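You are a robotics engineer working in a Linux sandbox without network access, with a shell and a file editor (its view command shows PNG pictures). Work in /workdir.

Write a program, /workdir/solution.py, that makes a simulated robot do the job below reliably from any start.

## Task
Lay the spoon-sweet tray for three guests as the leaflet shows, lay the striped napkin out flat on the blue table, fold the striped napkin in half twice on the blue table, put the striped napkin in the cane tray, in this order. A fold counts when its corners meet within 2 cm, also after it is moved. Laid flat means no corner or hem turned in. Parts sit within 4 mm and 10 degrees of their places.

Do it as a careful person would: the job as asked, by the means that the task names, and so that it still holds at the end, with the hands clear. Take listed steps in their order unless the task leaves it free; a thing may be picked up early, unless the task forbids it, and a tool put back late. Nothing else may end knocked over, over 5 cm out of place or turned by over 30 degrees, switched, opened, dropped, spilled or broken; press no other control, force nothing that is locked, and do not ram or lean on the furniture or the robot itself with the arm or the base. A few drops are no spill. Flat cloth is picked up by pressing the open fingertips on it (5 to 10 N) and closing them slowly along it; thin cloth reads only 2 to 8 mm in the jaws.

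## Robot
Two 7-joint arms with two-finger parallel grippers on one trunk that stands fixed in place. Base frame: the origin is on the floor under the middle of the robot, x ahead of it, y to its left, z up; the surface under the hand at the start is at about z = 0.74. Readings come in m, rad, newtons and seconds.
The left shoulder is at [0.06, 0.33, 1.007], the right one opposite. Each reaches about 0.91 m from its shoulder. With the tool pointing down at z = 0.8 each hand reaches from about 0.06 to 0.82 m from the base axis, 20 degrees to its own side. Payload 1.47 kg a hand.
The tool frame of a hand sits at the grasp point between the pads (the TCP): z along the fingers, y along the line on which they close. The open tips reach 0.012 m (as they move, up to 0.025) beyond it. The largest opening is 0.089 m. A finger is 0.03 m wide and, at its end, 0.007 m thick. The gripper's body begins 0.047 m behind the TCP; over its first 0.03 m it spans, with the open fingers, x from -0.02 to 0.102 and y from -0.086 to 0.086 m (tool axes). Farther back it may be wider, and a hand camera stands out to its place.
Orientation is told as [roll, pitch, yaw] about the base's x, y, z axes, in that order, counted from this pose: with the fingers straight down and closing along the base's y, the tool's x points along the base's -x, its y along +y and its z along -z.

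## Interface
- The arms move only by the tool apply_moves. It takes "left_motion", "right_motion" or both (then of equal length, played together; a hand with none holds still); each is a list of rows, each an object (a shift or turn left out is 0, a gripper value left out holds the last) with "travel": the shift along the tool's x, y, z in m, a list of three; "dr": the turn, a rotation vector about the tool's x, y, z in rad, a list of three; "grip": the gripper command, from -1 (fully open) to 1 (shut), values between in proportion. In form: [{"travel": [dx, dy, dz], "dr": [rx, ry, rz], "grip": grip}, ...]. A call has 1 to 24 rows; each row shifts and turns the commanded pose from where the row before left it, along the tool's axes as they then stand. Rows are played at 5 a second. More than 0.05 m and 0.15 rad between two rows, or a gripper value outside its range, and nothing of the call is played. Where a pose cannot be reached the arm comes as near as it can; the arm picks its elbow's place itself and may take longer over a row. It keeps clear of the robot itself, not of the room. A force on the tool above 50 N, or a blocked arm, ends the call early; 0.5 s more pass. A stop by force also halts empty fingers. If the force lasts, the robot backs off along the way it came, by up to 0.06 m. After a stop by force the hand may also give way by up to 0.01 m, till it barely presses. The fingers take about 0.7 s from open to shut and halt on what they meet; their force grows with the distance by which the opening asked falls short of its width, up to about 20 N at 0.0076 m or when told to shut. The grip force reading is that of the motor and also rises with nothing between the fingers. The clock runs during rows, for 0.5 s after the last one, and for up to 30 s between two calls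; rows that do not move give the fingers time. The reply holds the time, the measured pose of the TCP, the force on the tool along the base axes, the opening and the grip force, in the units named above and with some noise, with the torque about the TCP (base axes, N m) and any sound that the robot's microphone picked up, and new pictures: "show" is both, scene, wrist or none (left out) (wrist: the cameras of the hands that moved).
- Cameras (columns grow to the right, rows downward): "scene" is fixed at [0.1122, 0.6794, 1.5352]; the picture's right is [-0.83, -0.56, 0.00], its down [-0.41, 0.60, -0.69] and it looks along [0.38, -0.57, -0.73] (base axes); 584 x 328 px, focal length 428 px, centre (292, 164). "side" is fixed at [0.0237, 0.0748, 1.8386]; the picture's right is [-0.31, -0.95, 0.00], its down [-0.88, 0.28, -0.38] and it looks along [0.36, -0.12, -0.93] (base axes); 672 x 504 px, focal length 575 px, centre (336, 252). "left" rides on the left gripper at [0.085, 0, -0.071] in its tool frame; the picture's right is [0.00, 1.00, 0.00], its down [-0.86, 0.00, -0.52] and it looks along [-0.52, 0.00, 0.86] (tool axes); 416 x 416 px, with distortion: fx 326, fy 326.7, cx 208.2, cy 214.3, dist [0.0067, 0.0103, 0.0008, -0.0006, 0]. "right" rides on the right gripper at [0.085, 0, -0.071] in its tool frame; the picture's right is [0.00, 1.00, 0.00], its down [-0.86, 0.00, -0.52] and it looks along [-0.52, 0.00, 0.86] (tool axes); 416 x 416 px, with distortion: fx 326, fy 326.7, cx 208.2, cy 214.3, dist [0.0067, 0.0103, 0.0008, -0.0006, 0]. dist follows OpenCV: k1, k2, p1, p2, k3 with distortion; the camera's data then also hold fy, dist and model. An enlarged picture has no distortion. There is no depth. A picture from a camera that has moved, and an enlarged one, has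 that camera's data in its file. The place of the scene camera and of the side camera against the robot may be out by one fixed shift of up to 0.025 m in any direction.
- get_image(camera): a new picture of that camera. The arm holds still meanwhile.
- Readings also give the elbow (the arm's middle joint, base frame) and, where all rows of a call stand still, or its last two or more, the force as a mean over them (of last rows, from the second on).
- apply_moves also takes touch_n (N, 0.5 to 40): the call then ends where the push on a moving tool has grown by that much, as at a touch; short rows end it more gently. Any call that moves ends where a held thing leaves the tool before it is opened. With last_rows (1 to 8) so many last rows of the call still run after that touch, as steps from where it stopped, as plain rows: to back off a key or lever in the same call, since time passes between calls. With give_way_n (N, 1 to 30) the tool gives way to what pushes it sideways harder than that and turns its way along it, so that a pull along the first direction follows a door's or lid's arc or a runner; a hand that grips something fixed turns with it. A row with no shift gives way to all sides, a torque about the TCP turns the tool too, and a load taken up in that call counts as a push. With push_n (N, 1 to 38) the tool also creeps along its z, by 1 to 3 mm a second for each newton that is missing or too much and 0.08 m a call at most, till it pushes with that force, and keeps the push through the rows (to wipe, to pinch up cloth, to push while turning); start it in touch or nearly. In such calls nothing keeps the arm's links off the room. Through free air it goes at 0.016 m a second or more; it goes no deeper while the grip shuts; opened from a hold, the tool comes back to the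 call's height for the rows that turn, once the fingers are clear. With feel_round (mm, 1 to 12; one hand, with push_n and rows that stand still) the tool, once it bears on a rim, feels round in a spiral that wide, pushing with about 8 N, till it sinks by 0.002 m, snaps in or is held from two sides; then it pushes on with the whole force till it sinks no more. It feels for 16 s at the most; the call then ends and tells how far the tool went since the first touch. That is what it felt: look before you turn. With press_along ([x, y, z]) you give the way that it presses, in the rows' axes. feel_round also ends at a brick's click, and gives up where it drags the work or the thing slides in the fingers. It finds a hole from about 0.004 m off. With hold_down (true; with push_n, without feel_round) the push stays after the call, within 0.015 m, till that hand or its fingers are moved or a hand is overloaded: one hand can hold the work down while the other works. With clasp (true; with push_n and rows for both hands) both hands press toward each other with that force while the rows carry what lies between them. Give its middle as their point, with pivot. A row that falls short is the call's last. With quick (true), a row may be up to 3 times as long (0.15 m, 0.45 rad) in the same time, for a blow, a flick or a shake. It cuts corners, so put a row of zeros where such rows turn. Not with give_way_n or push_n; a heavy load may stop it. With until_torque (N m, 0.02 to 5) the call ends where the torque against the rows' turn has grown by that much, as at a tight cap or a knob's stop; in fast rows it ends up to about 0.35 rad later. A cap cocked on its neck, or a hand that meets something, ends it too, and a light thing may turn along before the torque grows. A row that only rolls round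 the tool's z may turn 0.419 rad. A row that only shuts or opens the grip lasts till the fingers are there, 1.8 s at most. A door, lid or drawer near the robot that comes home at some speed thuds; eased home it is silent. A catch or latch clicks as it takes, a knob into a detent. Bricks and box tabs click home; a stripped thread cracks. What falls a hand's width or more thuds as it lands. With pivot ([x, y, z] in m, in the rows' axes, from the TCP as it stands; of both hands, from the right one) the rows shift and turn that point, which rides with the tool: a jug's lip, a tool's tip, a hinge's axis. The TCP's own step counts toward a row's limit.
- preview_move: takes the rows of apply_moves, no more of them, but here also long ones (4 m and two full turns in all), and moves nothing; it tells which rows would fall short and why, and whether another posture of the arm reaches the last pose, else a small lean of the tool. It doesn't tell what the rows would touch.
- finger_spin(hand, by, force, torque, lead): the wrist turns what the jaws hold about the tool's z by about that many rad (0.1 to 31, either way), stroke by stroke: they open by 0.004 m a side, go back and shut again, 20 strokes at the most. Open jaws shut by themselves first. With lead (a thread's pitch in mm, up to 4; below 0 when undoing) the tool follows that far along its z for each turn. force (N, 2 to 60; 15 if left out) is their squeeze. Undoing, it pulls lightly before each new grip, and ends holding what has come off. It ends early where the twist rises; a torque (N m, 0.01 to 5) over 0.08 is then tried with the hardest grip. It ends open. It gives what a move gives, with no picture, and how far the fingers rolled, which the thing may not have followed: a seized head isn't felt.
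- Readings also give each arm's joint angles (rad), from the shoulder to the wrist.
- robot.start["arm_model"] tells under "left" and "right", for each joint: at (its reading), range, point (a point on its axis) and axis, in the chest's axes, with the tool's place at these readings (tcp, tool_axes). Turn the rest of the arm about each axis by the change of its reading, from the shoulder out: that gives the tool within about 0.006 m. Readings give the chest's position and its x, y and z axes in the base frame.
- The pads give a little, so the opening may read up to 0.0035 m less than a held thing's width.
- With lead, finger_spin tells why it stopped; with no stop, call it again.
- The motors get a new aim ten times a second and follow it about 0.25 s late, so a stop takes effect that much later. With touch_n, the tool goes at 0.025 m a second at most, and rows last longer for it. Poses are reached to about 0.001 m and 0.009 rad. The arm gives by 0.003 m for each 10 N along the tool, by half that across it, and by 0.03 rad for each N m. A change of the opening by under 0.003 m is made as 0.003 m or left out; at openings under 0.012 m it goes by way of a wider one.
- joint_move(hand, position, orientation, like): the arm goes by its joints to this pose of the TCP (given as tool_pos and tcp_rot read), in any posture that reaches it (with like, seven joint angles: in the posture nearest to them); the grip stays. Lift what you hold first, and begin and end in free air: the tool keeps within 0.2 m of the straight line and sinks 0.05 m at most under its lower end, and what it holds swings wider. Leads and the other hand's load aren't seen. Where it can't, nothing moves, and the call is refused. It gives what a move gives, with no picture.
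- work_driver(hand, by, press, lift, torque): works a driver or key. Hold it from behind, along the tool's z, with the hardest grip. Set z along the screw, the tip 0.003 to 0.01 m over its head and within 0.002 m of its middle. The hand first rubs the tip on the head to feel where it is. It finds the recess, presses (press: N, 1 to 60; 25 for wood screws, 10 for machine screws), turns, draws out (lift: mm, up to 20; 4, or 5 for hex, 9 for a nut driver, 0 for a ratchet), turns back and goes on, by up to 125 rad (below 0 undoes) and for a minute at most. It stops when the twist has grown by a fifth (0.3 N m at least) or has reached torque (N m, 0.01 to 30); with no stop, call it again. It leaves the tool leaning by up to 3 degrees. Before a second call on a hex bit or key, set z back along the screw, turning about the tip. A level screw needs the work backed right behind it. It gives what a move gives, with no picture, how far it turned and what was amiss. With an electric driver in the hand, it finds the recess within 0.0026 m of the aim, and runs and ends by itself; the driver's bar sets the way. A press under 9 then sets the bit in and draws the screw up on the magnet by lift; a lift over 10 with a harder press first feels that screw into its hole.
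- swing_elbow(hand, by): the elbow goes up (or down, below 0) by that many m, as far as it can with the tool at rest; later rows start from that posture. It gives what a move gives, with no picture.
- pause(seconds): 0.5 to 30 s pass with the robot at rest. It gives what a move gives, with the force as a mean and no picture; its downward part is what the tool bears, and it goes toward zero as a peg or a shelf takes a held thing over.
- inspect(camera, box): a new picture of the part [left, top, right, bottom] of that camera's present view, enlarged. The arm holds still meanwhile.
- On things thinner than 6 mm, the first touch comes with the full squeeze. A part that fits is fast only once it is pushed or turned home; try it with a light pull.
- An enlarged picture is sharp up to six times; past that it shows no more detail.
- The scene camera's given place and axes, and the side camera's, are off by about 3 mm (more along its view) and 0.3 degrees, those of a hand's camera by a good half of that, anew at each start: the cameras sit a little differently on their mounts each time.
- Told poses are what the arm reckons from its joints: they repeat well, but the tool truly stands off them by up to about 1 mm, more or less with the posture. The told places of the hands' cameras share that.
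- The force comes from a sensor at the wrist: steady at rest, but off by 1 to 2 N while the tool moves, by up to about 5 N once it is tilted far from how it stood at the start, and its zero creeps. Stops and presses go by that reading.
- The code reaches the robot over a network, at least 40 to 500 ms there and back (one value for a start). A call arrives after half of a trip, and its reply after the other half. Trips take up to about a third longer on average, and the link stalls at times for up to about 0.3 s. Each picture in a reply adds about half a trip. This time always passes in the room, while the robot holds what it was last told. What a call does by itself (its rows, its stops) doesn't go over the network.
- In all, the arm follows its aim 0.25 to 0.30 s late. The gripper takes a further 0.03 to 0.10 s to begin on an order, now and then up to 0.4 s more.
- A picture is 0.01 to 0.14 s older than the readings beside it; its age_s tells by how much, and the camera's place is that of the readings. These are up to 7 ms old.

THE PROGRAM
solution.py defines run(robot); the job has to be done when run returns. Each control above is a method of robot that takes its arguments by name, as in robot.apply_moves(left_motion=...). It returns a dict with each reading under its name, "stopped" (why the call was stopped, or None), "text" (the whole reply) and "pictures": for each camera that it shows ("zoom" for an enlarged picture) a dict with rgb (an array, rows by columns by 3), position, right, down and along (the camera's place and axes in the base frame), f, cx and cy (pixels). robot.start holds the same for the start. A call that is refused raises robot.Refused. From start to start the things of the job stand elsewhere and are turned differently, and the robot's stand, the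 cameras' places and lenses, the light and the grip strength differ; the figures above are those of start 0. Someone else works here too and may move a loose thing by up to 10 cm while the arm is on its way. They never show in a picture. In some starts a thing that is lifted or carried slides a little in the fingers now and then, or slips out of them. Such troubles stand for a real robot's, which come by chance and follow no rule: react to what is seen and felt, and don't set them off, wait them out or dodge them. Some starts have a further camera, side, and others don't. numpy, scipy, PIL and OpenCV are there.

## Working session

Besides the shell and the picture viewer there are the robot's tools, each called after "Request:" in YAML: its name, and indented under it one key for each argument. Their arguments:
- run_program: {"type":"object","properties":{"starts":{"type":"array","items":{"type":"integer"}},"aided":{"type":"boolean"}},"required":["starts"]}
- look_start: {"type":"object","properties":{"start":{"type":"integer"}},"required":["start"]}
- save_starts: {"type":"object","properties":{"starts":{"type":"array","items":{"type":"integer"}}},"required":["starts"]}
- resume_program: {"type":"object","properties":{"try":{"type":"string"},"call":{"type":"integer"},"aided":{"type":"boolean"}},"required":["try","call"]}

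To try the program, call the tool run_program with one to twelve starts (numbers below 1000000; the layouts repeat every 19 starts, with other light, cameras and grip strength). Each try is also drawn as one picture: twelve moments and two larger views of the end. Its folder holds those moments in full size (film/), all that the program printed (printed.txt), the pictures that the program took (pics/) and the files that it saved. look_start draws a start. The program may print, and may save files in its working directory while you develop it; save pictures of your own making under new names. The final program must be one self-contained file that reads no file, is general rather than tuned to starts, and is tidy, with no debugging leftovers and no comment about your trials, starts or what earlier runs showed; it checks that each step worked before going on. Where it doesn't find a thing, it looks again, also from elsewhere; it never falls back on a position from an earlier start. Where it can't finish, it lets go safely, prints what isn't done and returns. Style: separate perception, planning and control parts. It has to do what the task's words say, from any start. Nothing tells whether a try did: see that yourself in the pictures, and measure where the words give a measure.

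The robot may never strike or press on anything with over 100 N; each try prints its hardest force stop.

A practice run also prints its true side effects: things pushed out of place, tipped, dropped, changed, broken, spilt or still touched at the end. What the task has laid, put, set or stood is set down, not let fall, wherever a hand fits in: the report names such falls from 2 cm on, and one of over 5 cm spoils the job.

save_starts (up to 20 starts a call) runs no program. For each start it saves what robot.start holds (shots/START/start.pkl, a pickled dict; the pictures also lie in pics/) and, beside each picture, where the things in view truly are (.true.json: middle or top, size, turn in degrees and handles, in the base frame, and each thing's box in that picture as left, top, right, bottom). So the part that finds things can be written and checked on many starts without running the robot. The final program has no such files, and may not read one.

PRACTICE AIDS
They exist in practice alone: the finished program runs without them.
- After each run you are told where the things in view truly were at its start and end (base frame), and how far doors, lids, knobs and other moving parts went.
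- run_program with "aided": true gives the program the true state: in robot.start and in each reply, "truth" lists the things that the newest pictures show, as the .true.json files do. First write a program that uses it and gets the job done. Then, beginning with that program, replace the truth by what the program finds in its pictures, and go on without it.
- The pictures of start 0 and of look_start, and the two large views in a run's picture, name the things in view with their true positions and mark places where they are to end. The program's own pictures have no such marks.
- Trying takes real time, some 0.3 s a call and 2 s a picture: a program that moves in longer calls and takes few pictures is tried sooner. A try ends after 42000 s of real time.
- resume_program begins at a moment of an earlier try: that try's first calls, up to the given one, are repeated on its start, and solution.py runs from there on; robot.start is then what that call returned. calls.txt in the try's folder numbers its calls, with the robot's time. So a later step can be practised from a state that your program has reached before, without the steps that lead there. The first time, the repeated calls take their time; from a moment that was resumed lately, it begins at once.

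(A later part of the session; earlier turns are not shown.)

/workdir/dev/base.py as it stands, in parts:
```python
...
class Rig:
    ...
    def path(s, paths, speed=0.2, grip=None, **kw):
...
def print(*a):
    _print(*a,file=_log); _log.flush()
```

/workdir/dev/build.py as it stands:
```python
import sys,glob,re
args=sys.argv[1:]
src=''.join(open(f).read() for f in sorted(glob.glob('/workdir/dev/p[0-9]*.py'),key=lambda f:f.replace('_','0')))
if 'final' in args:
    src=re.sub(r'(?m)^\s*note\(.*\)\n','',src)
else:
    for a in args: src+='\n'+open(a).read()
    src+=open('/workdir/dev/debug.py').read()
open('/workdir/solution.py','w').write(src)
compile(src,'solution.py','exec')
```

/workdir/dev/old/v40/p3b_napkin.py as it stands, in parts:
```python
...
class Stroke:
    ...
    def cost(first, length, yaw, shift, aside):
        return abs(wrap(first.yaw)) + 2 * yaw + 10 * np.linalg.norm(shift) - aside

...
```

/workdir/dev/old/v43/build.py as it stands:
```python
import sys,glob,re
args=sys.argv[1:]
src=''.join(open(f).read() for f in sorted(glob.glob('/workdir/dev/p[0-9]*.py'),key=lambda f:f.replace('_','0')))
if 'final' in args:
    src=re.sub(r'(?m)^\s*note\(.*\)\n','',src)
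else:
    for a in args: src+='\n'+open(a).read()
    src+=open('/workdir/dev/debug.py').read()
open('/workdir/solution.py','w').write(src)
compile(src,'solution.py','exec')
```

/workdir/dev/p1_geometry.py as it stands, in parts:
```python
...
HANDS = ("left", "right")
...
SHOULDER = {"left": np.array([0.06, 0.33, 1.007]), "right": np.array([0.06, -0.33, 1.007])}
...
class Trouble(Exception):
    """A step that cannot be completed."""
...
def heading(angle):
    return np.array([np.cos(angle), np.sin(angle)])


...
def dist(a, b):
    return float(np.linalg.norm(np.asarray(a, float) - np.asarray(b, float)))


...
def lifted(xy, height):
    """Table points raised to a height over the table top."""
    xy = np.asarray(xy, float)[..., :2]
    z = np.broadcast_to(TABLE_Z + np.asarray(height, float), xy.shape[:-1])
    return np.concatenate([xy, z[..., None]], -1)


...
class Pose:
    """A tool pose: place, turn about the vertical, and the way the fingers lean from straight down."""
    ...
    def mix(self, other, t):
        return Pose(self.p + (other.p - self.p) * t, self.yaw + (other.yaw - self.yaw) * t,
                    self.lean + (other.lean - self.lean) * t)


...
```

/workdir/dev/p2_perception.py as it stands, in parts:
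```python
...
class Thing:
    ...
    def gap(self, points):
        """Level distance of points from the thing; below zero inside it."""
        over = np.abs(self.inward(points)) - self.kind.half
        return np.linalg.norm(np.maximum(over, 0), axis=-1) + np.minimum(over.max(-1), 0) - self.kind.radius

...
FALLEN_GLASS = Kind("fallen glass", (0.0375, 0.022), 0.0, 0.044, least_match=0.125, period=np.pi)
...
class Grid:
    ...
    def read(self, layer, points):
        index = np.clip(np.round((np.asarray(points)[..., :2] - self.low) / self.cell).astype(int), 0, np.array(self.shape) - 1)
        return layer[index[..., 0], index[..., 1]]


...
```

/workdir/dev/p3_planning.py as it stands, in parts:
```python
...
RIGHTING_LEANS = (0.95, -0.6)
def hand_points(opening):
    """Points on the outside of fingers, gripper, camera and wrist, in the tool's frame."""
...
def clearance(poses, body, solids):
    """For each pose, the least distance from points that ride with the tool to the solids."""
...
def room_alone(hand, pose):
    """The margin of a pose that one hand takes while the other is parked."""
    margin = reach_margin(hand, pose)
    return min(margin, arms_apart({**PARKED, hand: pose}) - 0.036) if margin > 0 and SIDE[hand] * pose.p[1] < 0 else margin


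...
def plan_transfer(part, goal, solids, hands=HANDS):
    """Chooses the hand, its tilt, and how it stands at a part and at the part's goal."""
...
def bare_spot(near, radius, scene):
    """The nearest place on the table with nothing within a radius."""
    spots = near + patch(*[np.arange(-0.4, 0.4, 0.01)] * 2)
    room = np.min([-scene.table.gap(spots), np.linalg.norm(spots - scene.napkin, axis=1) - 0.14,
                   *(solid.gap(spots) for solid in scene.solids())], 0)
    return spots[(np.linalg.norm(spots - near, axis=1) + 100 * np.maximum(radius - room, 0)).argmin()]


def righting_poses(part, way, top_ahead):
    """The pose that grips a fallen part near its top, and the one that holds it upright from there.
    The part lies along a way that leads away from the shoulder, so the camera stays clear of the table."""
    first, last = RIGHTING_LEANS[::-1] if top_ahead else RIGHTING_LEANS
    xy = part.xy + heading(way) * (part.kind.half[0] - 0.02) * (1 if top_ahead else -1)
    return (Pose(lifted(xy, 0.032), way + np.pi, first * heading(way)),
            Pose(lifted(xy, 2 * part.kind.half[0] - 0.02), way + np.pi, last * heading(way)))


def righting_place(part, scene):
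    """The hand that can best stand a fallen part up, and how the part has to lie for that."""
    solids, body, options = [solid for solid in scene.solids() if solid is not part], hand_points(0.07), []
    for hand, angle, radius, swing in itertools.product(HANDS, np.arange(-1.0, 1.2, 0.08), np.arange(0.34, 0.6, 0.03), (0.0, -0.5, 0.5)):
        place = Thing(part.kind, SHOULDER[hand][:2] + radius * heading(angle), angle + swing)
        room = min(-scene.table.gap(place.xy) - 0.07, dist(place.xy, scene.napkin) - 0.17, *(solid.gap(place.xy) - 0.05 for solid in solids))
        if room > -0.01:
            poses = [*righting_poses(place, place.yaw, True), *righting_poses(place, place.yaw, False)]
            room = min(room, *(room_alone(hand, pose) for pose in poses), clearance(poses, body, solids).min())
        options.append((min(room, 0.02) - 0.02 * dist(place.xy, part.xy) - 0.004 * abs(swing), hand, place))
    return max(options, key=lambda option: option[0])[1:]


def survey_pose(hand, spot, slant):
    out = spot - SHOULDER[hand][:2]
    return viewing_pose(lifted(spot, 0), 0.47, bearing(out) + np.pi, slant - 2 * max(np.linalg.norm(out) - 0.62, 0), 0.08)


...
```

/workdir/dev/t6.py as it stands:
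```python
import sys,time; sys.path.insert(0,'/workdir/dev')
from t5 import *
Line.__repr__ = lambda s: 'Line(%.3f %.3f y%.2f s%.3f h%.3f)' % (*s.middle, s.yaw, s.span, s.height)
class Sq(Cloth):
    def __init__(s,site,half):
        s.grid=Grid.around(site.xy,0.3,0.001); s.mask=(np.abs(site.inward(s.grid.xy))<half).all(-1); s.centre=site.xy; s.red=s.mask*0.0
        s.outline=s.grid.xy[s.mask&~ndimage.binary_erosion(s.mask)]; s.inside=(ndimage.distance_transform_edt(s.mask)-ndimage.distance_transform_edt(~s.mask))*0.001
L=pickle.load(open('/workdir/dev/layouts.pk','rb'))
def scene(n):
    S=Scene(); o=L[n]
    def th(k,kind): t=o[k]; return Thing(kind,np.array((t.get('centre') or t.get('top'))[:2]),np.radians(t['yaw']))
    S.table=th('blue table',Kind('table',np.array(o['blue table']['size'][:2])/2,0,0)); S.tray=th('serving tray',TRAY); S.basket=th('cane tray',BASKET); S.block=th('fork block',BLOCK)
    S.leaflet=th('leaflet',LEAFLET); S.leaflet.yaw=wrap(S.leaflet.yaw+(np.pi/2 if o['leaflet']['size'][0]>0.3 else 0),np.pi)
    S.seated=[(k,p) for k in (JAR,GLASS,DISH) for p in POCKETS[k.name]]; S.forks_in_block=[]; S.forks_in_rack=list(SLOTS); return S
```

```bash
cd /workdir/dev; cat p2_perception.py
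```

```text
# ======================================================================================
# Perception
# ======================================================================================

BRIGHTNESS = np.array([1.0, 1.0, 1.0]) / 3
WARMTH = np.array([1.0, 0.0, -1.0])
TABLE_TINT = np.array([-0.27, 0.0, 0.03])


class View:
    """A hand camera's picture in log colours, with the table's colour as zero.
    `tint` stands in for that colour where the picture shows too little of the table."""

    def __init__(self, picture, hand, tool, opening, mount, tint=TABLE_TINT):
        self.picture, self.hand, self.tool = picture, hand, tool
        self.remount(mount)
        rgb = np.log(picture["rgb"].astype(np.float32) + 8)
        self.clear = np.ones(rgb.shape[:2], np.uint8)
        for side in (-1, 1):
            self.hide(tool.p + finger_corners(opening, side) @ tool.R.T)
        teal = rgb[..., 1] - rgb[..., 0]
        blue = (teal > 0.08) & (rgb[..., 2] - rgb[..., 0] > -0.08) & (self.clear > 0)
        if blue.sum() > 2000:
            table = np.median(rgb[blue & (teal > np.percentile(teal[blue], 75) - 0.08)], 0)
        else:
            table = np.median(rgb[..., 1]) + tint
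        self.colour, self.tint = (rgb - table).astype(np.float32), table - table[1]

    def remount(self, mount):
        """Corrects the told camera place by a shift and a turn in the camera's own axes."""
        told = np.array([self.picture[axis] for axis in ("right", "down", "along")]).T
        self.eye = np.array(self.picture["position"]) + told @ mount[:3]
        self.axes = told @ rotation(mount[3:])

    def project(self, points):
        """Pixel columns and rows of points; far outside the picture for points behind the camera."""
        p = self.picture
        local = (np.asarray(points, float) - self.eye) @ self.axes
        depth = np.maximum(local[..., 2], 1e-3)
        x, y = local[..., 0] / depth, local[..., 1] / depth
        k1, k2, p1, p2, _ = p.get("dist", np.zeros(5))
        r2 = np.minimum(x * x + y * y, 1.5)
        gain = 1 + k1 * r2 + k2 * r2 * r2
        x, y = x * gain + 2 * p1 * x * y + p2 * (r2 + 2 * x * x), y * gain + p1 * (r2 + 2 * y * y) + 2 * p2 * x * y
        uv = np.stack([p["cx"] + p["f"] * x, p["cy"] + p.get("fy", p["f"]) * y], -1) - 0.5
        return np.where(local[..., 2:] > 1e-3, np.clip(uv, -5000, 5000), -5000)

    def hide(self, corners):
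        """Marks the part of the picture that a body with these corners covers."""
        corners = corners[(corners - self.eye) @ self.axes[:, 2] > 0.01]
        if len(corners) > 2:
            cv2.fillConvexPoly(self.clear, cv2.convexHull(self.project(corners).round().astype(np.int32)), 0)

    def without(self, things):
        """The same view with all that these things cover hidden."""
        view = copy.copy(self)
        view.clear = self.clear.copy()
        for thing in things:
            view.hide(thing.corners(0.002))
        return view

    def sees(self, points):
        """The share of these points that is in sight."""
        return self.sample(np.reshape(points, (1, -1, 3)))[1].mean()

    def sample(self, points):
        """Colours at a two-dimensional array of points, and where they are in sight."""
        uv = self.project(points).astype(np.float32)
        colour = cv2.remap(self.colour, uv, None, cv2.INTER_LINEAR, borderMode=cv2.BORDER_REPLICATE)
        return colour, cv2.remap(self.clear, uv, None, cv2.INTER_NEAREST) > 0


def finger_corners(opening, side):
    tip = tip_length(opening)
    return np.array([[x, side * (opening / 2 + y), tip - z] for x in (-0.017, 0.017)
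                     for y, z in ((-0.001, -0.002), (0.009, -0.002), (-0.001, 0.045), (0.03, 0.045))])


@dataclass
class Edge:
    """A level edge of a thing, in the thing's frame. `contrast` weighs the colours so that they rise outward.
    An edge that tops a `wall` is sharp only where that wall faces away from the camera."""
    points: np.ndarray
    normals: np.ndarray
    contrast: np.ndarray
    height: float
    wall: bool = False


def rings(circles, contrast, height, count=32):
    normals = heading(np.arange(count) * 2 * np.pi / count).T
    return Edge(np.vstack([np.array([x, y]) + r * normals for x, y, r in circles]),
                np.tile(normals, (len(circles), 1)), np.array(contrast), height)


def frames(centres, half, contrast, height, spacing, wall=False):
    points, normals = [], []
    for centre, axis, side in itertools.product(centres, (0, 1), (-1, 1)):
        normal = side * np.eye(2)[axis]
        count = max(2, round(2 * half[1 - axis] / spacing))
        for along in np.linspace(-1, 1, count + 2)[1:-1] * half[1 - axis]:
            points.append(np.array(centre) + normal * half[axis] + np.eye(2)[1 - axis] * along)
            normals.append(normal)
    return Edge(np.array(points), np.array(normals), np.array(contrast), height, wall)


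def lines(stretches, contrast, height):
    """An edge of straight stretches, each with its middle, its normal and half of its length."""
    points = [np.add(middle, turn2(np.pi / 2) @ normal * along) for middle, normal, half in stretches
              for along in np.linspace(-half, half, 8)]
    return Edge(np.array(points), np.repeat([normal for _, normal, _ in stretches], 8, 0), np.array(contrast), height)


@dataclass(eq=False)
class Kind:
    """What one kind of thing looks like, and the room it takes: a box with rounded corners."""
    name: str
    half: tuple
    radius: float
    height: float
    warmth: tuple = (0.0, 0.0)
    least_match: float = 0.5
    period: float = 0.0
    edges: list = field(default_factory=list)


@dataclass(eq=False)
class Thing:
    kind: Kind
    xy: np.ndarray
    yaw: float = 0.0
    lift: float = 0.0
    score: float = 0.0

    def outward(self, points):
        """Points of the thing's frame in the base frame."""
        return self.xy + np.asarray(points) @ turn2(self.yaw).T

    def inward(self, points):
        return (np.asarray(points)[..., :2] - self.xy) @ turn2(self.yaw)

    def gap(self, points):
        """Level distance of points from the thing; below zero inside it."""
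        over = np.abs(self.inward(points)) - self.kind.half
        return np.linalg.norm(np.maximum(over, 0), axis=-1) + np.minimum(over.max(-1), 0) - self.kind.radius

    def corners(self, margin=0.0):
        around = heading(np.arange(0.5, 12) * np.pi / 6).T
        outline = self.outward(np.sign(around) * self.kind.half + around * (self.kind.radius + margin))
        return np.vstack([lifted(outline, self.lift + h) for h in (0.0, self.kind.height + margin)])


CORK_TOP, POCKET_FLOOR, RACK_TOP = 0.016, 0.008, 0.042
POCKETS = {"jar": [(0.1, 0.0359)],
           "glass": [(x, 0.0359) for x in (0.025, -0.04, -0.105)],
           "dish": [(x, -0.0341) for x in (0.025, -0.04, -0.105)]}
POCKET_RADIUS = {"jar": 0.0258, "glass": 0.0211, "dish": 0.0191}
SLOTS = [(-0.024, 0.0), (0.0, 0.0), (0.024, 0.0)]
RACK_AT = np.array([0.0991, -0.0357])
LIGHTER, COOLER = np.array([0.5, 0.5, 0.0]), np.array([-0.7, 0.0, 0.7])

TRAY = Kind("serving tray", (0.145, 0.075), 0.0, 0.022, (0.5, 3.0), 0.3, 2 * np.pi,
            [rings([(*xy, POCKET_RADIUS[name]) for name in POCKETS for xy in POCKETS[name]], LIGHTER, CORK_TOP, count=20),
             frames([(0, 0)], (0.1446, 0.0747), (-0.4, 0.0, 1.0), 0.0208, 0.008, wall=True),
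             frames([RACK_AT], (0.0357, 0.0107), (0.0, -1.0, 0.15), RACK_TOP - 0.0004, 0.004),
             frames(RACK_AT + SLOTS, (0.0051, 0.0025), LIGHTER, RACK_TOP, 0.003)])
JAR = Kind("jar", (0, 0), 0.0245, 0.068, (0.7, 3.0), 0.3, 0.0, [rings([(0, 0, 0.0225)], (-0.9, 0.0, 0.1), 0.0675)])
GLASS = Kind("glass", (0, 0), 0.024, 0.075, (-0.25, 0.4), 0.2, 0.0,
             [rings([(0, 0, 0.0218)], -LIGHTER, 0.075), rings([(0, 0, 0.0239)], LIGHTER, 0.075)])
DISH = Kind("dish", (0, 0), 0.029, 0.032, (0.22, 0.95), 0.4, 0.0, [rings([(0, 0, 0.0263)], (-0.9, -0.3, 0.5), 0.0313)])
BLOCK = Kind("fork block", (0.042, 0.022), 0.0, 0.034, (0.6, 3.0), 0.35, np.pi,
             [frames([(0, 0)], (0.042, 0.022), COOLER, 0.0074, 0.003)])
BASKET = Kind("cane tray", (0.095, 0.095), 0.0, 0.022, (0.35, 3.0), 0.5, np.pi / 2,
              [frames([(0, 0)], (0.095, 0.095), COOLER, 0.022, 0.008, wall=True)])
LEAFLET = Kind("leaflet", (0.1, 0.21), 0.0, 0.0, (0.25, 3.0), 0.25, 2 * np.pi,
               [Edge(np.array([(-0.1, y) for y in np.linspace(-0.205, 0.205, 60)]), np.tile((-1.0, 0.0), (60, 1)),
                     np.array([-0.2, -0.4, -0.4]), 0.002)])
RACK = Kind("rack", (0.036, 0.0105), 0.0, RACK_TOP, period=np.pi,
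            edges=[frames([(0, 0)], (0.0357, 0.0107), (0.0, -1.0, 0.15), RACK_TOP - 0.0004, 0.004),
                   frames(SLOTS, (0.0051, 0.0025), LIGHTER, RACK_TOP, 0.003)])
POCKET = {name: Kind("pocket", (0, 0), radius, CORK_TOP, edges=[rings([(0, 0, radius)], LIGHTER, CORK_TOP)])
          for name, radius in POCKET_RADIUS.items()}
FALLEN_GLASS = Kind("fallen glass", (0.0375, 0.022), 0.0, 0.044, least_match=0.125, period=np.pi)
FALLEN_JAR = Kind("fallen jar", (0.034, 0.0245), 0.0, 0.049, (0.2, 3.0), 0.25, 2 * np.pi,
                  [lines([((x, y * 0.0245), (0, y), 0.006) for x in (-0.026, 0.016) for y in (-1, 1)], LIGHTER, 0.0245),
                   lines([((x, 0), (way, 0), 0.014) for x, way in ((-0.016, 1), (0.01, -1), (0.023, 1))], LIGHTER, 0.045)])
FORK = Kind("fork", (0.0, 0.004), 0.0055, 0.104, period=np.pi)
FORK_FOOT_IN_BLOCK, FORK_FOOT_IN_RACK, TINES_REACH = 0.008, 0.016, 0.0036
SEATS = [(kind, place) for kind in (JAR, GLASS, DISH) for place in POCKETS[kind.name]]
STOOD_UP = {FALLEN_JAR: JAR, FALLEN_GLASS: GLASS}


class Grid:
    """Square cells over a part of the table; rows run along x."""

    def __init__(self, low, high, cell):
        self.low, self.cell = np.array(low, float), cell
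        self.shape = tuple(np.ceil((np.array(high) - low) / cell).astype(int))
        self.xy = self.low + np.moveaxis(np.indices(self.shape), 0, -1) * cell

    @staticmethod
    def around(xy, reach, cell):
        return Grid(np.array(xy) - reach, np.array(xy) + reach, cell)

    def read(self, layer, points):
        index = np.clip(np.round((np.asarray(points)[..., :2] - self.low) / self.cell).astype(int), 0, np.array(self.shape) - 1)
        return layer[index[..., 0], index[..., 1]]


def edge_field(views, grid, edge, lift):
    """The direction of an edge's colour step at each cell, as the mean over the views that see the cell."""
    total, count = np.zeros(grid.shape + (2,), np.float32), np.zeros(grid.shape, np.float32)
    for view in views:
        colour, seen = view.sample(lifted(grid.xy, lift + edge.height))
        shade = (colour @ edge.contrast).astype(np.float32)
        step = np.stack([cv2.Sobel(shade, -1, 0, 1), cv2.Sobel(shade, -1, 1, 0)], -1) / 4
        seen = cv2.erode(seen.astype(np.uint8), None)
        total += step * (seen / np.sqrt((step ** 2).sum(-1) + 0.12 ** 2))[..., None]
        count += seen
    return total / np.maximum(count, 1)[..., None]


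def colour_field(views, grid, height, test):
    """At each cell, the share of the views seeing it in which its colour passes a test."""
    total, count = np.zeros(grid.shape, np.float32), np.zeros(grid.shape, np.float32)
    for view in views:
        colour, seen = view.sample(lifted(grid.xy, height))
        total += seen * test(colour)
        count += seen
    return total / np.maximum(count, 1)


def streak_field(views, grid, heights):
    """How much narrow light streaks run through each cell, and their way as a doubled angle."""
    total, count = np.zeros(grid.shape, np.complex64), np.zeros(grid.shape, np.float32)
    for view in views:
        colour, seen = view.sample(lifted(grid.xy, heights))
        light = cv2.morphologyEx(colour, cv2.MORPH_TOPHAT, cv2.getStructuringElement(cv2.MORPH_ELLIPSE, (11, 11))).min(-1)
        step = (cv2.Sobel(light, -1, 0, 1) + 1j * cv2.Sobel(light, -1, 1, 0)) / 4
        seen = cv2.erode(seen.astype(np.uint8), None)
        total -= seen * step ** 2 / (np.abs(step) ** 2 + 0.06 ** 2)
        count += seen
    return total / np.maximum(count, 1)


def gather(layer, offsets, weights, cell):
    """At each cell, the weighted mean of a layer at these offsets from it."""
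    cells = np.round(offsets / cell).astype(int)
    middle = np.abs(cells).max()
    kernel = np.zeros((2 * middle + 1,) * 2, np.float32)
    np.add.at(kernel, tuple(cells.T + middle), weights / len(cells))
    return cv2.filter2D(layer, -1, kernel, borderType=cv2.BORDER_CONSTANT)


def find(views, kind, grid, ground, count=1, yaws=None, taken=(), lift=0.0):
    """The places on a ground, best first, where a kind's edges and colour match and no `taken` thing stands."""
    edges = kind.edges[:2]
    coolest, warmest = (-3.0, 3.0) if kind is GLASS and lift else kind.warmth
    if yaws is None:
        yaws = np.arange(0, max(kind.period, 1e-6), 1.5 * grid.cell / (np.hypot(*kind.half) + kind.radius))
    fields = [edge_field(views, grid, edge, lift) for edge in edges]
    top = colour_field(views, grid, lift + kind.height, lambda c: (c @ WARMTH > coolest) & (c @ WARMTH < warmest))
    spots = np.mgrid[-1:1:7j, -1:1:7j].reshape(2, -1).T * (0.7 * np.array(kind.half) + 0.55 * kind.radius)
    best, best_yaw = np.zeros(grid.shape), np.zeros(grid.shape)
    for yaw in yaws:
        turn = turn2(yaw)
        score = sum(gather(steps[..., axis], edge.points @ turn.T, edge.normals @ turn[axis], grid.cell)
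                    for edge, steps in zip(edges, fields) for axis in (0, 1)) / len(edges)
        score *= gather(top, spots @ turn.T, 1.0, grid.cell)
        best_yaw[score > best] = yaw
        best = np.maximum(best, score)
    if ground:
        best[ground.gap(grid.xy) > 0.005] = 0
    found = []
    while len(found) < count:
        for thing in (*taken, *found[-1:]):
            best[thing.gap(grid.xy) < 0.7 * (min(kind.half) + kind.radius)] = 0
        cell = np.unravel_index(best.argmax(), grid.shape)
        if best[cell] < kind.least_match * (0.65 if lift else 1):
            break
        found.append(fit(views, Thing(kind, grid.xy[cell], best_yaw[cell], lift)))
        found[-1].match = best[cell]
    return found


def find_fallen_glass(views, grid, tray, table):
    """Where light streaks run side by side for the length of a glass and no farther, on the table or on the tray."""
    def band(layer, yaw, first, last):
        return gather(layer, patch(np.arange(first, last, 0.002), np.linspace(-0.02, 0.02, 21)) @ turn2(yaw).T, 1.0, grid.cell)

    gap = tray.gap(grid.xy)
    warm = ndimage.binary_dilation(colour_field(views, grid, 0.022, lambda colour: colour @ WARMTH > 0.5) > 0.3, iterations=3)
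    streaks = streak_field(views, grid, 0.022 + CORK_TOP * (gap < 0)) * (table.gap(grid.xy) < -0.005) * ((gap < -0.008) | ~warm)
    best, found = FALLEN_GLASS.least_match, []
    for yaw in np.arange(0, np.pi, np.pi / 36):
        along = (streaks * np.exp(-2j * yaw)).real.astype(np.float32)
        halves = band(along, yaw, -0.035, 0.0), band(along, yaw, 0.001, 0.036)
        beyond = np.maximum(band(along, yaw, -0.075, -0.044), 0) + np.maximum(band(along, yaw, 0.045, 0.076), 0)
        score = (4 * np.minimum(*halves) + sum(halves)) / 6 - beyond / 2
        cell = np.unravel_index(score.argmax(), grid.shape)
        if score[cell] > best:
            best, found = score[cell], [Thing(FALLEN_GLASS, grid.xy[cell], yaw, CORK_TOP * (gap[cell] < 0), 0.8)]
            found[0].match = best
    return found


def sight_edges(view, thing, reach):
    """Looks for the thing's edges within reach of where they should be.
    Gives the model's points, normals and heights, the rays on which they were found, and how many are in sight."""
    offsets = np.linspace(-reach, reach, 33)
    pixel = dist(view.eye, lifted(thing.xy, thing.lift + thing.kind.height)) / view.picture["f"]
    blur = max(0.6 * pixel / (offsets[1] - offsets[0]), 0.7)
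    columns, in_sight = [], 0
    for edge in thing.kind.edges:
        points, normals = thing.outward(edge.points), edge.normals @ turn2(thing.yaw).T
        line = lifted(points[:, None] + offsets[:, None] * normals[:, None], thing.lift + edge.height)
        colour, seen = view.sample(line)
        seen = seen.all(1) & ~(edge.wall & (((view.eye[:2] - points) * normals).sum(1) > 0))
        step = ndimage.gaussian_filter1d(colour @ edge.contrast, blur, axis=1, order=1, mode="nearest")
        peak, rows = step.argmax(1), np.arange(len(points))
        good = seen & (peak > 0) & (peak < len(offsets) - 1) & (step[rows, peak] * blur > 0.015)
        rays = (line[rows, peak] - view.eye) @ view.axes
        columns.append([a[good] for a in (edge.points, edge.normals, np.full(len(points), edge.height), rays)])
        in_sight += seen.sum()
    return [np.concatenate(parts) for parts in zip(*columns)], in_sight


def misfit(view, sighting, thing):
    """How far the sighted edges lie outside the thing's, in pixels."""
    points, normals, heights, rays = sighting
    rays = rays @ view.axes.T
    rays = rays * ((TABLE_Z + thing.lift + heights - view.eye[2]) / rays[:, 2])[:, None]
    off = ((thing.inward(view.eye + rays) - points) * normals).sum(1)
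    return off * view.picture["f"] / np.linalg.norm(rays, axis=1)


FREE, UNTURNED = (20, 20, 2), (300, 300, 1000)
MOUNT_TRUST = (2400, 2400, 2400, 1200, 1200, 1200)


def fit(views, guess, reaches=(0.006, 0.003, 0.002), trust=FREE, mount=None):
    """Moves a thing onto its edges in the views; its score is the share of the edge points in sight that agree.
    `trust` weighs the guess's x, y and yaw. With `mount`, the camera's correction is fitted too, in place."""
    def placed(x):
        return Thing(guess.kind, guess.xy + x[:2], guess.yaw + x[2] * (guess.kind.period > 0), guess.lift)

    def misfits(x):
        if mount is not None:
            mount[:] = x[3:]
            for view in views:
                view.remount(mount)
        return np.concatenate([misfit(view, s, placed(x)) for view, (s, _) in zip(views, sightings)])

    def residuals(x, scale):
        off = misfits(x) / scale
        return np.append(scale * np.sign(off) * np.sqrt(np.log1p(off ** 2)), x * prior)

    x = np.concatenate([np.zeros(3), [] if mount is None else mount])
    prior = np.array(trust + MOUNT_TRUST)[:len(x)]
    for reach in reaches:
        sightings = [sight_edges(view, placed(x), reach) for view in views]
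        x = optimize.least_squares(residuals, x, x_scale=1 / prior, args=[max(0.6, 200 * reach)]).x
    thing = placed(x)
    agreeing = (np.abs(misfits(x)) < 1.5).sum()
    thing.score = agreeing / max(sum(n for _, n in sightings), min(40, 0.4 * sum(len(e.points) for e in guess.kind.edges)))
    return thing


def fork_foot(view, foot):
    """Where the foot of a held fork is in the tool's frame, from the streak that its tines make against the table.
    None if there is no such streak, or anything else behind it."""
    grid = Grid((-0.012, -0.008), (0.014, 0.008), 0.0002)
    colour, _ = view.sample(view.tool.p + np.dstack([grid.xy, np.full(grid.shape, foot[2])]) @ view.tool.R.T)
    odd = ndimage.gaussian_filter(np.linalg.norm(colour - np.median(colour, 1, keepdims=True), axis=-1), 1.5)
    ridge, behind = odd[:, 20:-20].max(1), max(odd[:, :12].max(), odd[:, -12:].max(), odd[-10:].max())
    if behind > 0.17 or ridge[:10].max() < behind + 0.03:
        return None
    faint = np.flatnonzero(ridge > max(behind + 0.02, 0.08))[-1]
    end = np.flatnonzero(ridge > 0.5 * ridge[max(faint - 15, 0):faint + 1].max())[-1]
    return np.array([grid.xy[end, 0, 0] - TINES_REACH, grid.xy[0, odd[max(end - 15, 0):end + 1].sum(0).argmax(), 1], foot[2]])


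def box_round(points):
    """The smallest rectangle round points of the table."""
    centre, size, angle = cv2.minAreaRect(points.astype(np.float32))
    return Thing(Kind("box", np.array(size) / 2, 0.0, 0.0), np.array(centre), np.radians(angle))


def is_table(colour):
    return (np.abs(colour @ WARMTH) < 0.22) & (np.abs(colour @ [-0.5, 1.0, -0.5]) < 0.12)


def find_table(views, grid):
    """The table top, as the box around the largest patch of its colour."""
    blue = ndimage.binary_opening(colour_field(views, grid, 0.0, is_table) > 0.7, iterations=3)
    labels, _ = ndimage.label(blue)
    return box_round(grid.xy[labels == np.argmax(np.bincount(labels[blue]))])


class Scene:
    """What is known about the things on the table."""
    AREA, BACK = ((0.12, -0.74), (1.0, 0.82)), ((0.55, -0.45), (1.2, 0.6))

    def __init__(self):
        self.table = self.tray = self.block = self.basket = self.leaflet = self.napkin = None
        self.loose, self.seated = [], []
        self.forks_in_block, self.forks_in_rack = list(SLOTS), []

    def seat(self, kind, place):
        return Thing(kind, self.tray.outward(place), self.tray.yaw, POCKET_FLOOR)

    def rack(self):
        return Thing(RACK, self.tray.outward(RACK_AT), self.tray.yaw)

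    def block_fork(self, slot):
        return Thing(FORK, self.block.outward(slot), self.block.yaw, FORK_FOOT_IN_BLOCK)

    def rack_fork(self, slot):
        return Thing(FORK, self.tray.outward(RACK_AT + slot), self.tray.yaw, FORK_FOOT_IN_RACK)

    def standing(self):
        """The things that stand on the table itself."""
        return [thing for thing in (self.tray, self.basket, self.leaflet, self.block, *self.loose) if thing]

    def upright(self):
        """The parts that can hide something of the tray or the fork block."""
        return (self.loose + [self.seat(*seat) for seat in self.seated]
                + [self.block_fork(slot) for slot in self.forks_in_block if self.block]
                + [self.rack_fork(slot) for slot in self.forks_in_rack])

    def solids(self):
        """All that a hand has to keep clear of."""
        solids = self.upright() + [thing for thing in (self.tray, self.block, self.basket) if thing]
        if self.tray:
            solids.append(self.rack())
        if self.leaflet:
            solids += [Thing(Kind("leaflet", (0.1 - 0.015 * step, 0.215), 0.0, 0.046 * (step + 1)),
                             self.leaflet.outward((0.015 * step, 0)), self.leaflet.yaw) for step in range(6)]
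        return solids

    def missing(self, kind):
        """How many parts of a kind are neither seated nor found elsewhere."""
        kinds = [seat[0] for seat in self.seated] + [STOOD_UP.get(part.kind, part.kind) for part in self.loose]
        return len(POCKETS[kind.name]) - kinds.count(kind)

    def survey(self, views, strays):
        """Finds all things anew in views from high up, if asked also parts in odd places. Tells whether nothing is missing."""
        def best(kind, cell, count=1, yaws=None):
            return find(views, kind, Grid(*self.AREA, cell), self.table, count, yaws, self.standing())

        self.table = find_table(views, Grid(*self.AREA, 0.004))
        known, self.loose = (self.tray, self.basket, self.leaflet, self.block), []
        self.tray = self.block = self.basket = self.leaflet = None
        near = None if known[0] is None else known[0].yaw + np.arange(-1, 1, 0.03)
        self.tray = (best(TRAY, 0.003, yaws=near) or known[:1])[0]
        self.basket = (best(BASKET, 0.003) or known[1:2])[0]
        self.leaflet = (find(views, LEAFLET, Grid(*self.BACK, 0.004), None, 1, np.arange(-0.8, 0.8, 0.025), self.standing())
                        or known[2:3])[0]
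        near = None if known[3] is None else known[3].yaw + np.arange(-1.5, 1.5, 0.06)
        self.block = (best(BLOCK, 0.002, yaws=near) or known[3:])[0]
        for kind in (JAR, DISH, GLASS):
            self.loose += best(kind, 0.0015, self.missing(kind))
        cloth = Cloth(views, Grid(*self.AREA, 0.002), self)
        self.napkin = cloth.centre if cloth.found else self.napkin
        if not all((self.tray, self.basket, self.block, cloth.found)):
            return False
        for kind in (JAR, DISH, GLASS):
            if strays and self.missing(kind):
                self.loose += self.stray(views, kind)
        return len(self.loose) + len(self.seated) == len(SEATS)

    def stray(self, views, kind):
        """The likeliest part of a kind that has fallen over or has come to stand on the tray, if there is one."""
        views = [view.without([solid for solid in self.solids() if solid is not self.tray]) for view in views]
        area, tray = Grid(*self.AREA, 0.0015), Grid.around(self.tray.xy, 0.18, 0.0015)
        found = find(views, kind, tray, self.tray, taken=self.upright(), lift=(POCKET_FLOOR + CORK_TOP) / 2)
        if kind is GLASS:
            found += find_fallen_glass(views, area, self.tray, self.table)
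        if kind is JAR:
            found += find(views, FALLEN_JAR, area, self.table, taken=[Thing(NAPKIN, self.napkin)])
            found += find(views, FALLEN_JAR, tray, self.tray, lift=CORK_TOP)
        note('STRAY', [(t.kind.name, t.xy, round(t.yaw, 2), round(t.match, 2), round(t.score, 2)) for t in found])
        return sorted((part for part in found if part.score > 0.66), key=lambda part: part.score)[-1:]

    def refresh(self, view, thing, held=(), least_shift=0.0):
        """Brings a thing up to date from a close view, also if it was moved. Tells whether it was found.
        From a view that is too poor for fine work, shifts under `least_shift` are not believed."""
        views = [view.without([other for other in (*self.upright(), *held) if other is not thing])]
        if thing.kind is FALLEN_GLASS:
            found = (find_fallen_glass(views, Grid.around(thing.xy, 0.18, 0.0015), self.tray, self.table) or [replace(thing, score=0)])[0]
        else:
            found = fit(views, thing, (0.009, 0.004, 0.002))
        if found.score < 0.7 and thing.kind.edges:
            yaws = thing.yaw + np.arange(-0.8, 0.8, 0.03) if thing.kind.period else None
            grid = Grid.around(thing.xy, 0.15 + np.hypot(*thing.kind.half), 0.003 if thing.kind.half[0] > 0.05 else 0.0015)
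            others = [other for other in self.standing() if other is not thing]
            found = max([found, *find(views, thing.kind, grid, self.table, 1, yaws, others)], key=lambda t: t.score)
        note('   refresh', thing.kind.name, found.xy, found.xy - thing.xy, found.yaw - thing.yaw, found.score)
        thing.score = found.score
        if found.score >= 0.5 and dist(found.xy, thing.xy) >= least_shift:
            thing.xy, thing.yaw, thing.lift = found.xy, found.yaw, found.lift
        return found.score >= 0.5

    def align_tray(self, view, landmark, held):
        """Shifts the tray by what a view shows of one of its pockets or its rack. Tells whether that was seen."""
        found = fit([view.without([*self.upright(), held])], landmark, (0.006, 0.003, 0.0015), UNTURNED)
        note('   align', (found.xy - landmark.xy) * 1000, found.score)
        if found.score >= 0.65:
            self.tray.xy = self.tray.xy + found.xy - landmark.xy
        return found.score >= 0.65
```

```bash
cd /workdir/dev; cat ed.py; cat > /tmp/e.py <<'E'
import sys; sys.path.insert(0,'/workdir/dev')
from ed import *
s=open('/workdir/dev/p3_planning.py').read()
a=s.index('def righting_poses'); b=s.index('def survey_pose')
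s=s[:a]+'''def righting_poses(part, way, top_ahead):
    """The pose that grips a fallen part near its top, and the one that holds it upright from there.
    The part lies along a way; the hand's camera is on that side and dips the less of the two turns."""
    first, last = RIGHTING_LEANS[::-1] if top_ahead else RIGHTING_LEANS
    xy = part.xy + heading(way) * (part.kind.half[0] - 0.02) * (1 if top_ahead else -1)
    return (Pose(lifted(xy, 0.032), way + np.pi, first * heading(way)),
            Pose(lifted(xy, 2 * part.kind.half[0] - 0.02), way + np.pi, last * heading(way)))


def righting_place(part, scene):
    """The hand that can best stand a fallen part up, and how the part has to lie for that: across the arm."""
    solids, body, options = [solid for solid in scene.solids() if solid is not part], hand_points(0.07), []
    for hand, angle, radius in itertools.product(HANDS, np.arange(-1.0, 1.3, 0.08), np.arange(0.36, 0.62, 0.03)):
        xy = SHOULDER[hand][:2] + radius * heading(angle)
        free = min(-scene.table.gap(xy) - 0.07, dist(xy, scene.napkin) - 0.17, *(solid.gap(xy) - 0.05 for solid in solids))
        for swing in (-1.5, -1.1, 1.1, 1.5) if free > -0.04 else ():
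            place = Thing(part.kind, xy, angle + swing)
            poses = [*righting_poses(place, place.yaw, True), *righting_poses(place, place.yaw, False)]
            room = min(0.02, free + 0.01, *(room_alone(hand, pose) for pose in poses), clearance(poses, body, solids).min())
            options.append((room - 0.02 * dist(xy, part.xy), hand, place))
    if not options:
        raise Trouble("there is no room to stand a fallen part up")
    return max(options, key=lambda option: option[0])[1:]


'''+s[b:]
open('/workdir/dev/p3_planning.py','w').write(s)
E
python3 /tmp/e.py; cat > /tmp/a.py <<'E'
import sys,time; sys.path.insert(0,'/workdir/dev')
from t6 import *
for n in range(19):
    S=scene(n); o=L[n]
    nk=[v for k,v in o.items() if 'napkin' in k][0]; S.napkin=np.array((nk.get('centre') or nk.get('top'))[:2])
    part=Thing(FALLEN_GLASS,bare_spot(S.tray.xy,0.06,S),0.3)
    t=time.time(); hand,place=righting_place(part,S)
    poses=[*righting_poses(place, place.yaw, True), *righting_poses(place, place.yaw, False)]
    mids=[poses[0].mix(poses[1],t) for t in (.25,.5,.75)]
    print(n,hand,place.xy.round(2),round(place.yaw,2),'room',[round(room_alone(hand,p),3) for p in poses+mids],'clear %.3f'%clearance(poses,hand_points(0.07),S.solids()).min(),'%.1fs'%(time.time()-t), plan_transfer(part,place,S.solids()).cost.round(1))
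E
OMP_NUM_THREADS=1 python3 /tmp/a.py
```

```text
def sub(f,a,b,n=1):
    f='/workdir/dev/'+f; s=open(f).read(); assert s.count(a)>=1,(f,a); open(f,'w').write(s.replace(a,b) if n==0 else s.replace(a,b,n))
def cut(f,a,b,new):
    f='/workdir/dev/'+f; s=open(f).read(); i=s.index(a); j=s.index(b,i) if b else len(s); open(f,'w').write(s[:i]+new+s[j:])
P1,P2,P2B,P3,P3B,P4,P5,P6,P9=['/workdir/dev/'+f for f in 'p1_geometry.py p2_perception.py p2b_napkin.py p3_planning.py p3b_napkin.py p4_control.py p5_tray.py p6_napkin.py p9_run.py'.split()]
def rep(f,a,b):
    s=open(f).read(); assert s.count(a)==1,(f,a,s.count(a)); open(f,'w').write(s.replace(a,b))
def between(f,a,b,new):
    s=open(f).read(); i=s.index(a); j=s.index(b,i) if b else len(s); open(f,'w').write(s[:i]+new+s[j:])
0 left [0.42 0.32] -1.54 room [np.float64(0.068), np.float64(0.025), np.float64(0.02), np.float64(0.069), np.float64(0.036), np.float64(0.03), np.float64(0.053)] clear 0.019 1.4s 0.6
1 left [0.46 0.21] -1.78 room [np.float64(0.072), np.float64(0.033), np.float64(0.028), np.float64(0.072), np.float64(0.041), np.float64(0.035), np.float64(0.06)] clear 0.023 1.2s 0.2
2 left [0.63 0.4 ] -1.38 room [np.float64(0.089), np.float64(0.057), np.float64(0.053), np.float64(0.088), np.float64(0.063), np.float64(0.056), np.float64(0.075)] clear 0.026 1.3s 2.2
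3 left [0.52 0.11] 0.66 room [np.float64(0.105), np.float64(0.045), np.float64(0.039), np.float64(0.103), np.float64(0.064), np.float64(0.036), np.float64(0.043)] clear 0.020 1.3s 0.5
4 left [0.48 0.17] -1.86 room [np.float64(0.075), np.float64(0.037), np.float64(0.033), np.float64(0.074), np.float64(0.044), np.float64(0.038), np.float64(0.063)] clear 0.021 1.2s 0.2
5 left [0.34 0.1 ] -1.78 room [np.float64(0.084), np.float64(0.024), np.float64(0.016), np.float64(0.085), np.float64(0.045), np.float64(0.02), np.float64(0.038)] clear 0.017 1.3s 0.4
6 left [0.66 0.4 ] -0.98 room [np.float64(0.022), np.float64(0.062), np.float64(0.055), np.float64(0.043), np.float64(0.078), np.float64(0.052), np.float64(0.051)] clear 0.039 1.1s 0.2
7 left [0.6  0.35] 1.54 room [np.float64(0.085), np.float64(0.051), np.float64(0.048), np.float64(0.084), np.float64(0.057), np.float64(0.051), np.float64(0.071)] clear 0.031 1.0s 0.4
8 left [0.48 0.31] -1.14 room [np.float64(0.091), np.float64(0.032), np.float64(0.024), np.float64(0.09), np.float64(0.051), np.float64(0.025), np.float64(0.039)] clear 0.021 1.1s 0.6
9 left [0.44 0.41] 1.3 room [np.float64(0.087), np.float64(0.028), np.float64(0.02), np.float64(0.087), np.float64(0.048), np.float64(0.022), np.float64(0.038)] clear 0.023 1.3s 0.8
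10 right [0.29 0.02] 2.5 room [np.float64(0.032), np.float64(0.033), np.float64(0.028), np.float64(0.061), np.float64(0.041), np.float64(0.035), np.float64(0.06)] clear 0.027 1.4s 0.7
11 left [0.45 0.38] -1.38 room [np.float64(0.07), np.float64(0.029), np.float64(0.024), np.float64(0.07), np.float64(0.038), np.float64(0.032), np.float64(0.057)] clear 0.021 1.4s 0.7
12 left [0.42 0.19] -1.46 room [np.float64(0.087), np.float64(0.028), np.float64(0.02), np.float64(0.087), np.float64(0.048), np.float64(0.022), np.float64(0.038)] clear 0.022 1.1s 0.4
13 left [0.45 0.31] 1.06 room [np.float64(0.087), np.float64(0.028), np.float64(0.02), np.float64(0.087), np.float64(0.048), np.float64(0.022), np.float64(0.038)] clear 0.023 1.4s 0.5
14 left [0.48 0.49] -0.74 room [np.float64(0.095), np.float64(0.036), np.float64(0.029), np.float64(0.094), np.float64(0.055), np.float64(0.029), np.float64(0.04)] clear 0.024 1.2s 0.5
15 left [0.49 0.13] -1.54 room [np.float64(0.099), np.float64(0.04), np.float64(0.033), np.float64(0.098), np.float64(0.06), np.float64(0.032), np.float64(0.041)] clear 0.025 1.0s 0.2
16 left [0.42 0.19] 1.14 room [np.float64(0.07), np.float64(0.029), np.float64(0.024), np.float64(0.07), np.float64(0.038), np.float64(0.032), np.float64(0.057)] clear 0.023 1.2s 0.4
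17 left [0.41 0.43] 1.78 room [np.float64(0.068), np.float64(0.025), np.float64(0.02), np.float64(0.069), np.float64(0.036), np.float64(0.03), np.float64(0.053)] clear 0.029 1.4s 0.7
18 right [ 0.46 -0.01] 1.78 room [np.float64(0.105), np.float64(0.045), np.float64(0.039), np.float64(0.103), np.float64(0.064), np.float64(0.036), np.float64(0.043)] clear 0.025 1.3s 0.2
```

```bash
cd /workdir/dev; cat debug.py; python3 build.py xt.py; cat mock.py | head -60
```

```text
# ---- debug wrapper (not in the final program)
import pickle as _pk, time as _time, builtins as _bi, traceback as _tb
_log = open('log.txt', 'w'); _T0 = _time.time()
def note(*a):
    if a and a[0] == 'HANG':
        if OPT.get('watch'):
            r = a[1]; A = Arms(r); A.readings = r.last; m = (A.pose('left').p + A.pose('right').p) / 2 - [0, 0, 0.14]; p = _SPY[0].start0
            d = m - p['position']; u = p['cx'] + p['f'] * (d @ p['right']) / (d @ p['along']); v = p['cy'] + p['f'] * (d @ p['down']) / (d @ p['along'])
            try: r.inspect(camera='scene', box=[int(max(u - 85, 0)), int(max(v - 85, 0)), int(min(u + 85, 584)), int(min(v + 85, 328))]); note('SNAP hang', r.n)
            except Exception as e: note(e)
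        return
    if a and a[0] == 'CLOTH':
        c = a[1]; t = [t for t in _SPY[0].truth or [] if t['name'] == 'striped napkin']; C = np.array(t[0]['own_corners']) if t else None
        return note('SNAP view', a[2], 'share %.2f' % c.share, 'box', np.round(2000 * np.sort(c.box().kind.half)).astype(int), 'd', round(1000 * c.flaw().depth),
                    *(['T', t[0]['lies_open'], [round(dist(C[i], C[j]) * 1000) for i, j in ((0, 1), (1, 2), (2, 3), (3, 0), (0, 2), (1, 3))], 'z', np.round((C[:, 2] - .74) * 1000).astype(int)] if t else []))
    with np.printoptions(precision=4, suppress=True, linewidth=200):
        _bi.print(*[round(x, 4) if isinstance(x, float) else x for x in a], file=_log); _log.flush()
Pose.__repr__ = lambda s: 'P(%.4f %.4f h%.4f y%.2f l%.2f,%.2f)' % (s.p[0], s.p[1], s.p[2]-TABLE_Z, s.yaw, *s.lean)
class Spy:
    def __init__(s, robot):
        s._r = robot; s.start = robot.start; s.Refused = robot.Refused; s.n = 0; s.last = robot.start; s.truth = robot.start.get('truth'); s.tag = ''; s.start0 = robot.start.get('pictures', {}).get('scene')
    def __getattr__(s, name):
        f = getattr(s._r, name)
        def call(**kw):
            rep = f(**kw); s.n += 1
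            import sys
            fr = sys._getframe(1); chain = []
            while fr and len(chain) < 9: chain.append(fr.f_code.co_name); fr = fr.f_back
            chain = [c for c in chain if c not in ('play', 'follow', 'go', 'picture', 'run', '_run', '<module>', '_run_code', '_run_module_as_main','<listcomp>','<genexpr>')][:3]
            if 'time_s' in rep:
                s.last = rep; A = Arms(s); A.readings = rep
                hs = [h for h in HANDS if h + '_motion' in kw or kw.get('hand') == h] or (list(HANDS) if name == 'pause' else [])
                ex = [l[:30]+'..'+l[-80:] if 'reach' in l else l[:75] for l in rep['text'].split('\n') if not l.startswith(('time_s','left_','right_','chest','left joints','right joints','stops so'))]
                ex = ['touch' if 'force on the tool changed' in e else e for e in ex]
                note('  #%d t%.0f/%.0f %s' % (s.n, rep['time_s'], _time.time()-_T0, '<'.join(chain)), *['%s %r F%s w%.4f g%.0f' % (h[0].upper(), A.pose(h), str(rep[h+'_ft_force']).replace(' ',''), rep[h+'_width'], rep[h+'_grip_force']) for h in hs], *ex)
            for k, p in rep.get('pictures', {}).items():
                s.truth = rep.get('truth')
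                _pk.dump(dict(p, truth=rep.get('truth'), camera=kw.get('camera'), box=kw.get('box'), readings={a: b for a, b in s.last.items() if a.startswith(('left_', 'right_', 'time'))}, chain=chain), open('c%03d.pkl' % s.n, 'wb'))
                nap = [t for t in rep.get('truth') or [] if t['name'] == 'striped napkin']
                note('  #%d pic %s %s' % (s.n, kw.get('camera'), '<'.join(chain)), *([str(nap[0]['own_corners']).replace(' ',''), nap[0]['lies_open']] if nap and s.tag == 'cloth' else []))
            return rep
        return call
_refresh = Scene.refresh
def _spy_refresh(self, view, thing, held=(), **kw):
    masked = view.without([o for o in (*self.upright(), *held) if o is not thing]); before = (thing.xy, thing.yaw)
    r = _refresh(self, view, thing, held, **kw)
    n = _SPY[0].n; _pk.dump(dict(n=n, kind=thing.kind.name, before=before, after=(thing.xy, thing.yaw), lift=thing.lift, clear=np.packbits(masked.clear), eye=view.eye, axes=view.axes, ok=r), open('f%03d_%s.pk' % (n, thing.kind.name[-4:]), 'wb'))
    return r
Scene.refresh = _spy_refresh
_align = Scene.align_tray
def _spy_align(self, view, landmark, held):
    masked = view.without([*self.upright(), held]); b = self.tray.xy; r = _align(self, view, landmark, held); n = _SPY[0].n
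    _pk.dump(dict(n=n, kind=landmark.kind.name, radius=landmark.kind.radius, before=(landmark.xy, landmark.yaw), after=(landmark.xy + self.tray.xy - b, landmark.yaw), lift=0, clear=np.packbits(masked.clear), eye=view.eye, axes=view.axes, ok=r), open('f%03d_align.pk' % n, 'wb'))
    return r
Scene.align_tray = _spy_align
_SPY = []
_run = run
def run(robot):
    try:
        _SPY.append(Spy(robot)); return _run(_SPY[0])
    except Exception:
        note(_tb.format_exc()); raise

Tip.__repr__ = lambda s: 'Tip(%.3f %.3f t%.1f l%.2f)' % (*s.xy, s.turn, s.likeness)
Line.__repr__ = lambda s: 'Line(%.3f %.3f y%.2f s%.3f h%.3f)' % (*s.middle, s.yaw, s.span, s.height)
def ticket():
    import os
    for i in range(100):
        try: os.close(os.open('/workdir/dev/tickets/%d' % i, os.O_CREAT | os.O_EXCL)); return i
        except FileExistsError: pass
def save(name, *things):
    _pk.dump(things, open(name, 'wb'))
# kinematic stand-in, only to catch exceptions
import sys; sys.path.insert(0,'/workdir/dev')
from t5 import *
import lib
class Mock:
    class Refused(Exception): pass
    def __init__(s,v):
        s.start=dict(v.picture['readings']); s.r=dict(s.start); s.v=v; s.n=0; s.floor=0.026; s.held=0.002; s.calls=[]
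    def put(s,h,p,R):
        s.r[h+'_tool_pos']=list(p); s.r[h+'_tcp_rot']=list(Rotation.from_matrix(R@TOOL_DOWN).as_euler('xyz'))
        P=Pose.from_axes(p,R,0); j=list(s.r[h+'_joint angles']); j[6]=(arm_posture(h,P)[2]-np.pi)*SIDE[h]; j[2]=0; s.r[h+'_joint angles']=j
    def apply_moves(s,touch_n=None,**kw):
        s.n+=1; s.r=dict(s.r,stopped=None,text=''); L=set()
        for h in HANDS:
            rows=kw.get(h+'_motion')
            if rows is None: continue
            assert 1<=len(rows)<=24; L.add(len(rows))
            p=np.array(s.r[h+'_tool_pos']); R=Rotation.from_euler('xyz',s.r[h+'_tcp_rot']).as_matrix()@TOOL_DOWN
            for r in rows:
                t=np.array(r.get('travel',[0,0,0])); d=np.array(r.get('dr',[0,0,0.])); assert np.linalg.norm(t)<=0.05 and np.linalg.norm(d)<=0.15 and abs(r.get('grip',0))<=1 and len(t)==3,r
                p=p+R@t; R=R@rotation(d)
                if 'grip' in r: s.r[h+'_width']=max((1-r['grip'])/2*MAX_OPENING,s.held); s.r[h+'_grip_force']=20*(r['grip']>0.95)
                if touch_n and p[2]-TABLE_Z<s.floor: p[2]=TABLE_Z+s.floor; s.r['stopped']='as was asked'; break
            s.put(h,p,R); s.calls.append((h,Pose.from_axes(p,R,0),reach_margin(h,Pose.from_axes(p,R,0))))
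        assert len(L)==1
        return s.r
    def get_image(s,camera): return {'pictures':{camera:s.v.picture}}
    def pause(s,**k): return s.r
    swing_elbow=joint_move=pause
def setup(d,n):
    for l in open(d+'/log.txt'):
        if l.startswith('SITE'): x=[float(a) for a in re.findall(r'-?\d+\.\d*',l)]; site=Thing(NAPKIN,np.array(x[:2]),x[2])
    v=load(f'{d}/c{n:03d}.pkl'); t=[t for t in v.truth if t['name']=='striped napkin'][0]
    S=scene_of(d); S.loose=[]; S.seated=[(k,p) for k in (JAR,GLASS,DISH) for p in POCKETS[k.name]]; S.forks_in_block=[]; S.forks_in_rack=list(SLOTS)
    O=[q for q in S.solids() if q is not S.basket]; pv=plan_pivot(site,O); S.basket.xy=S.basket.xy+plan_shift(S.basket,site,pv,S.table,O)
    B=Bench(Mock(v)); B.scene=S; F=NapkinFolder(B); F.site=site; F.pivot=pv; F.spine=0.0; c=Cloth([v],Grid.around(t['centre'][:2],0.28,0.001),S); F.view=lambda:c
    return F,c
if __name__=='__main__':
    d='/workdir/runs/031_start160'
    F,c=setup(d,486); F.flatten(c)
    F,c=setup(d,347); F.flatten(c); F.flatten(c)
    for i in range(5): F.flatten(c)
    F.turn(c,3.0)
    F,c=setup('/workdir/runs/045_start247',652); F.flatten(c); F.flatten(c)
    F,c=setup(d,401); F.fold(c,0)
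    F,c=setup(d,416); F.arms.robot.held=0.003; F.fold(c,1); print(F.arms.robot.n)
    F.find_basket=lambda: F.bench.look('right'); F.arms.robot.held=0.01; F.scene.refresh=lambda *a,**k: True
    try: F.stow(setup(d,431)[1])
    except Setback as e: print(e)
    F.fetch(Thing(NAPKIN,F.scene.basket.xy))
```

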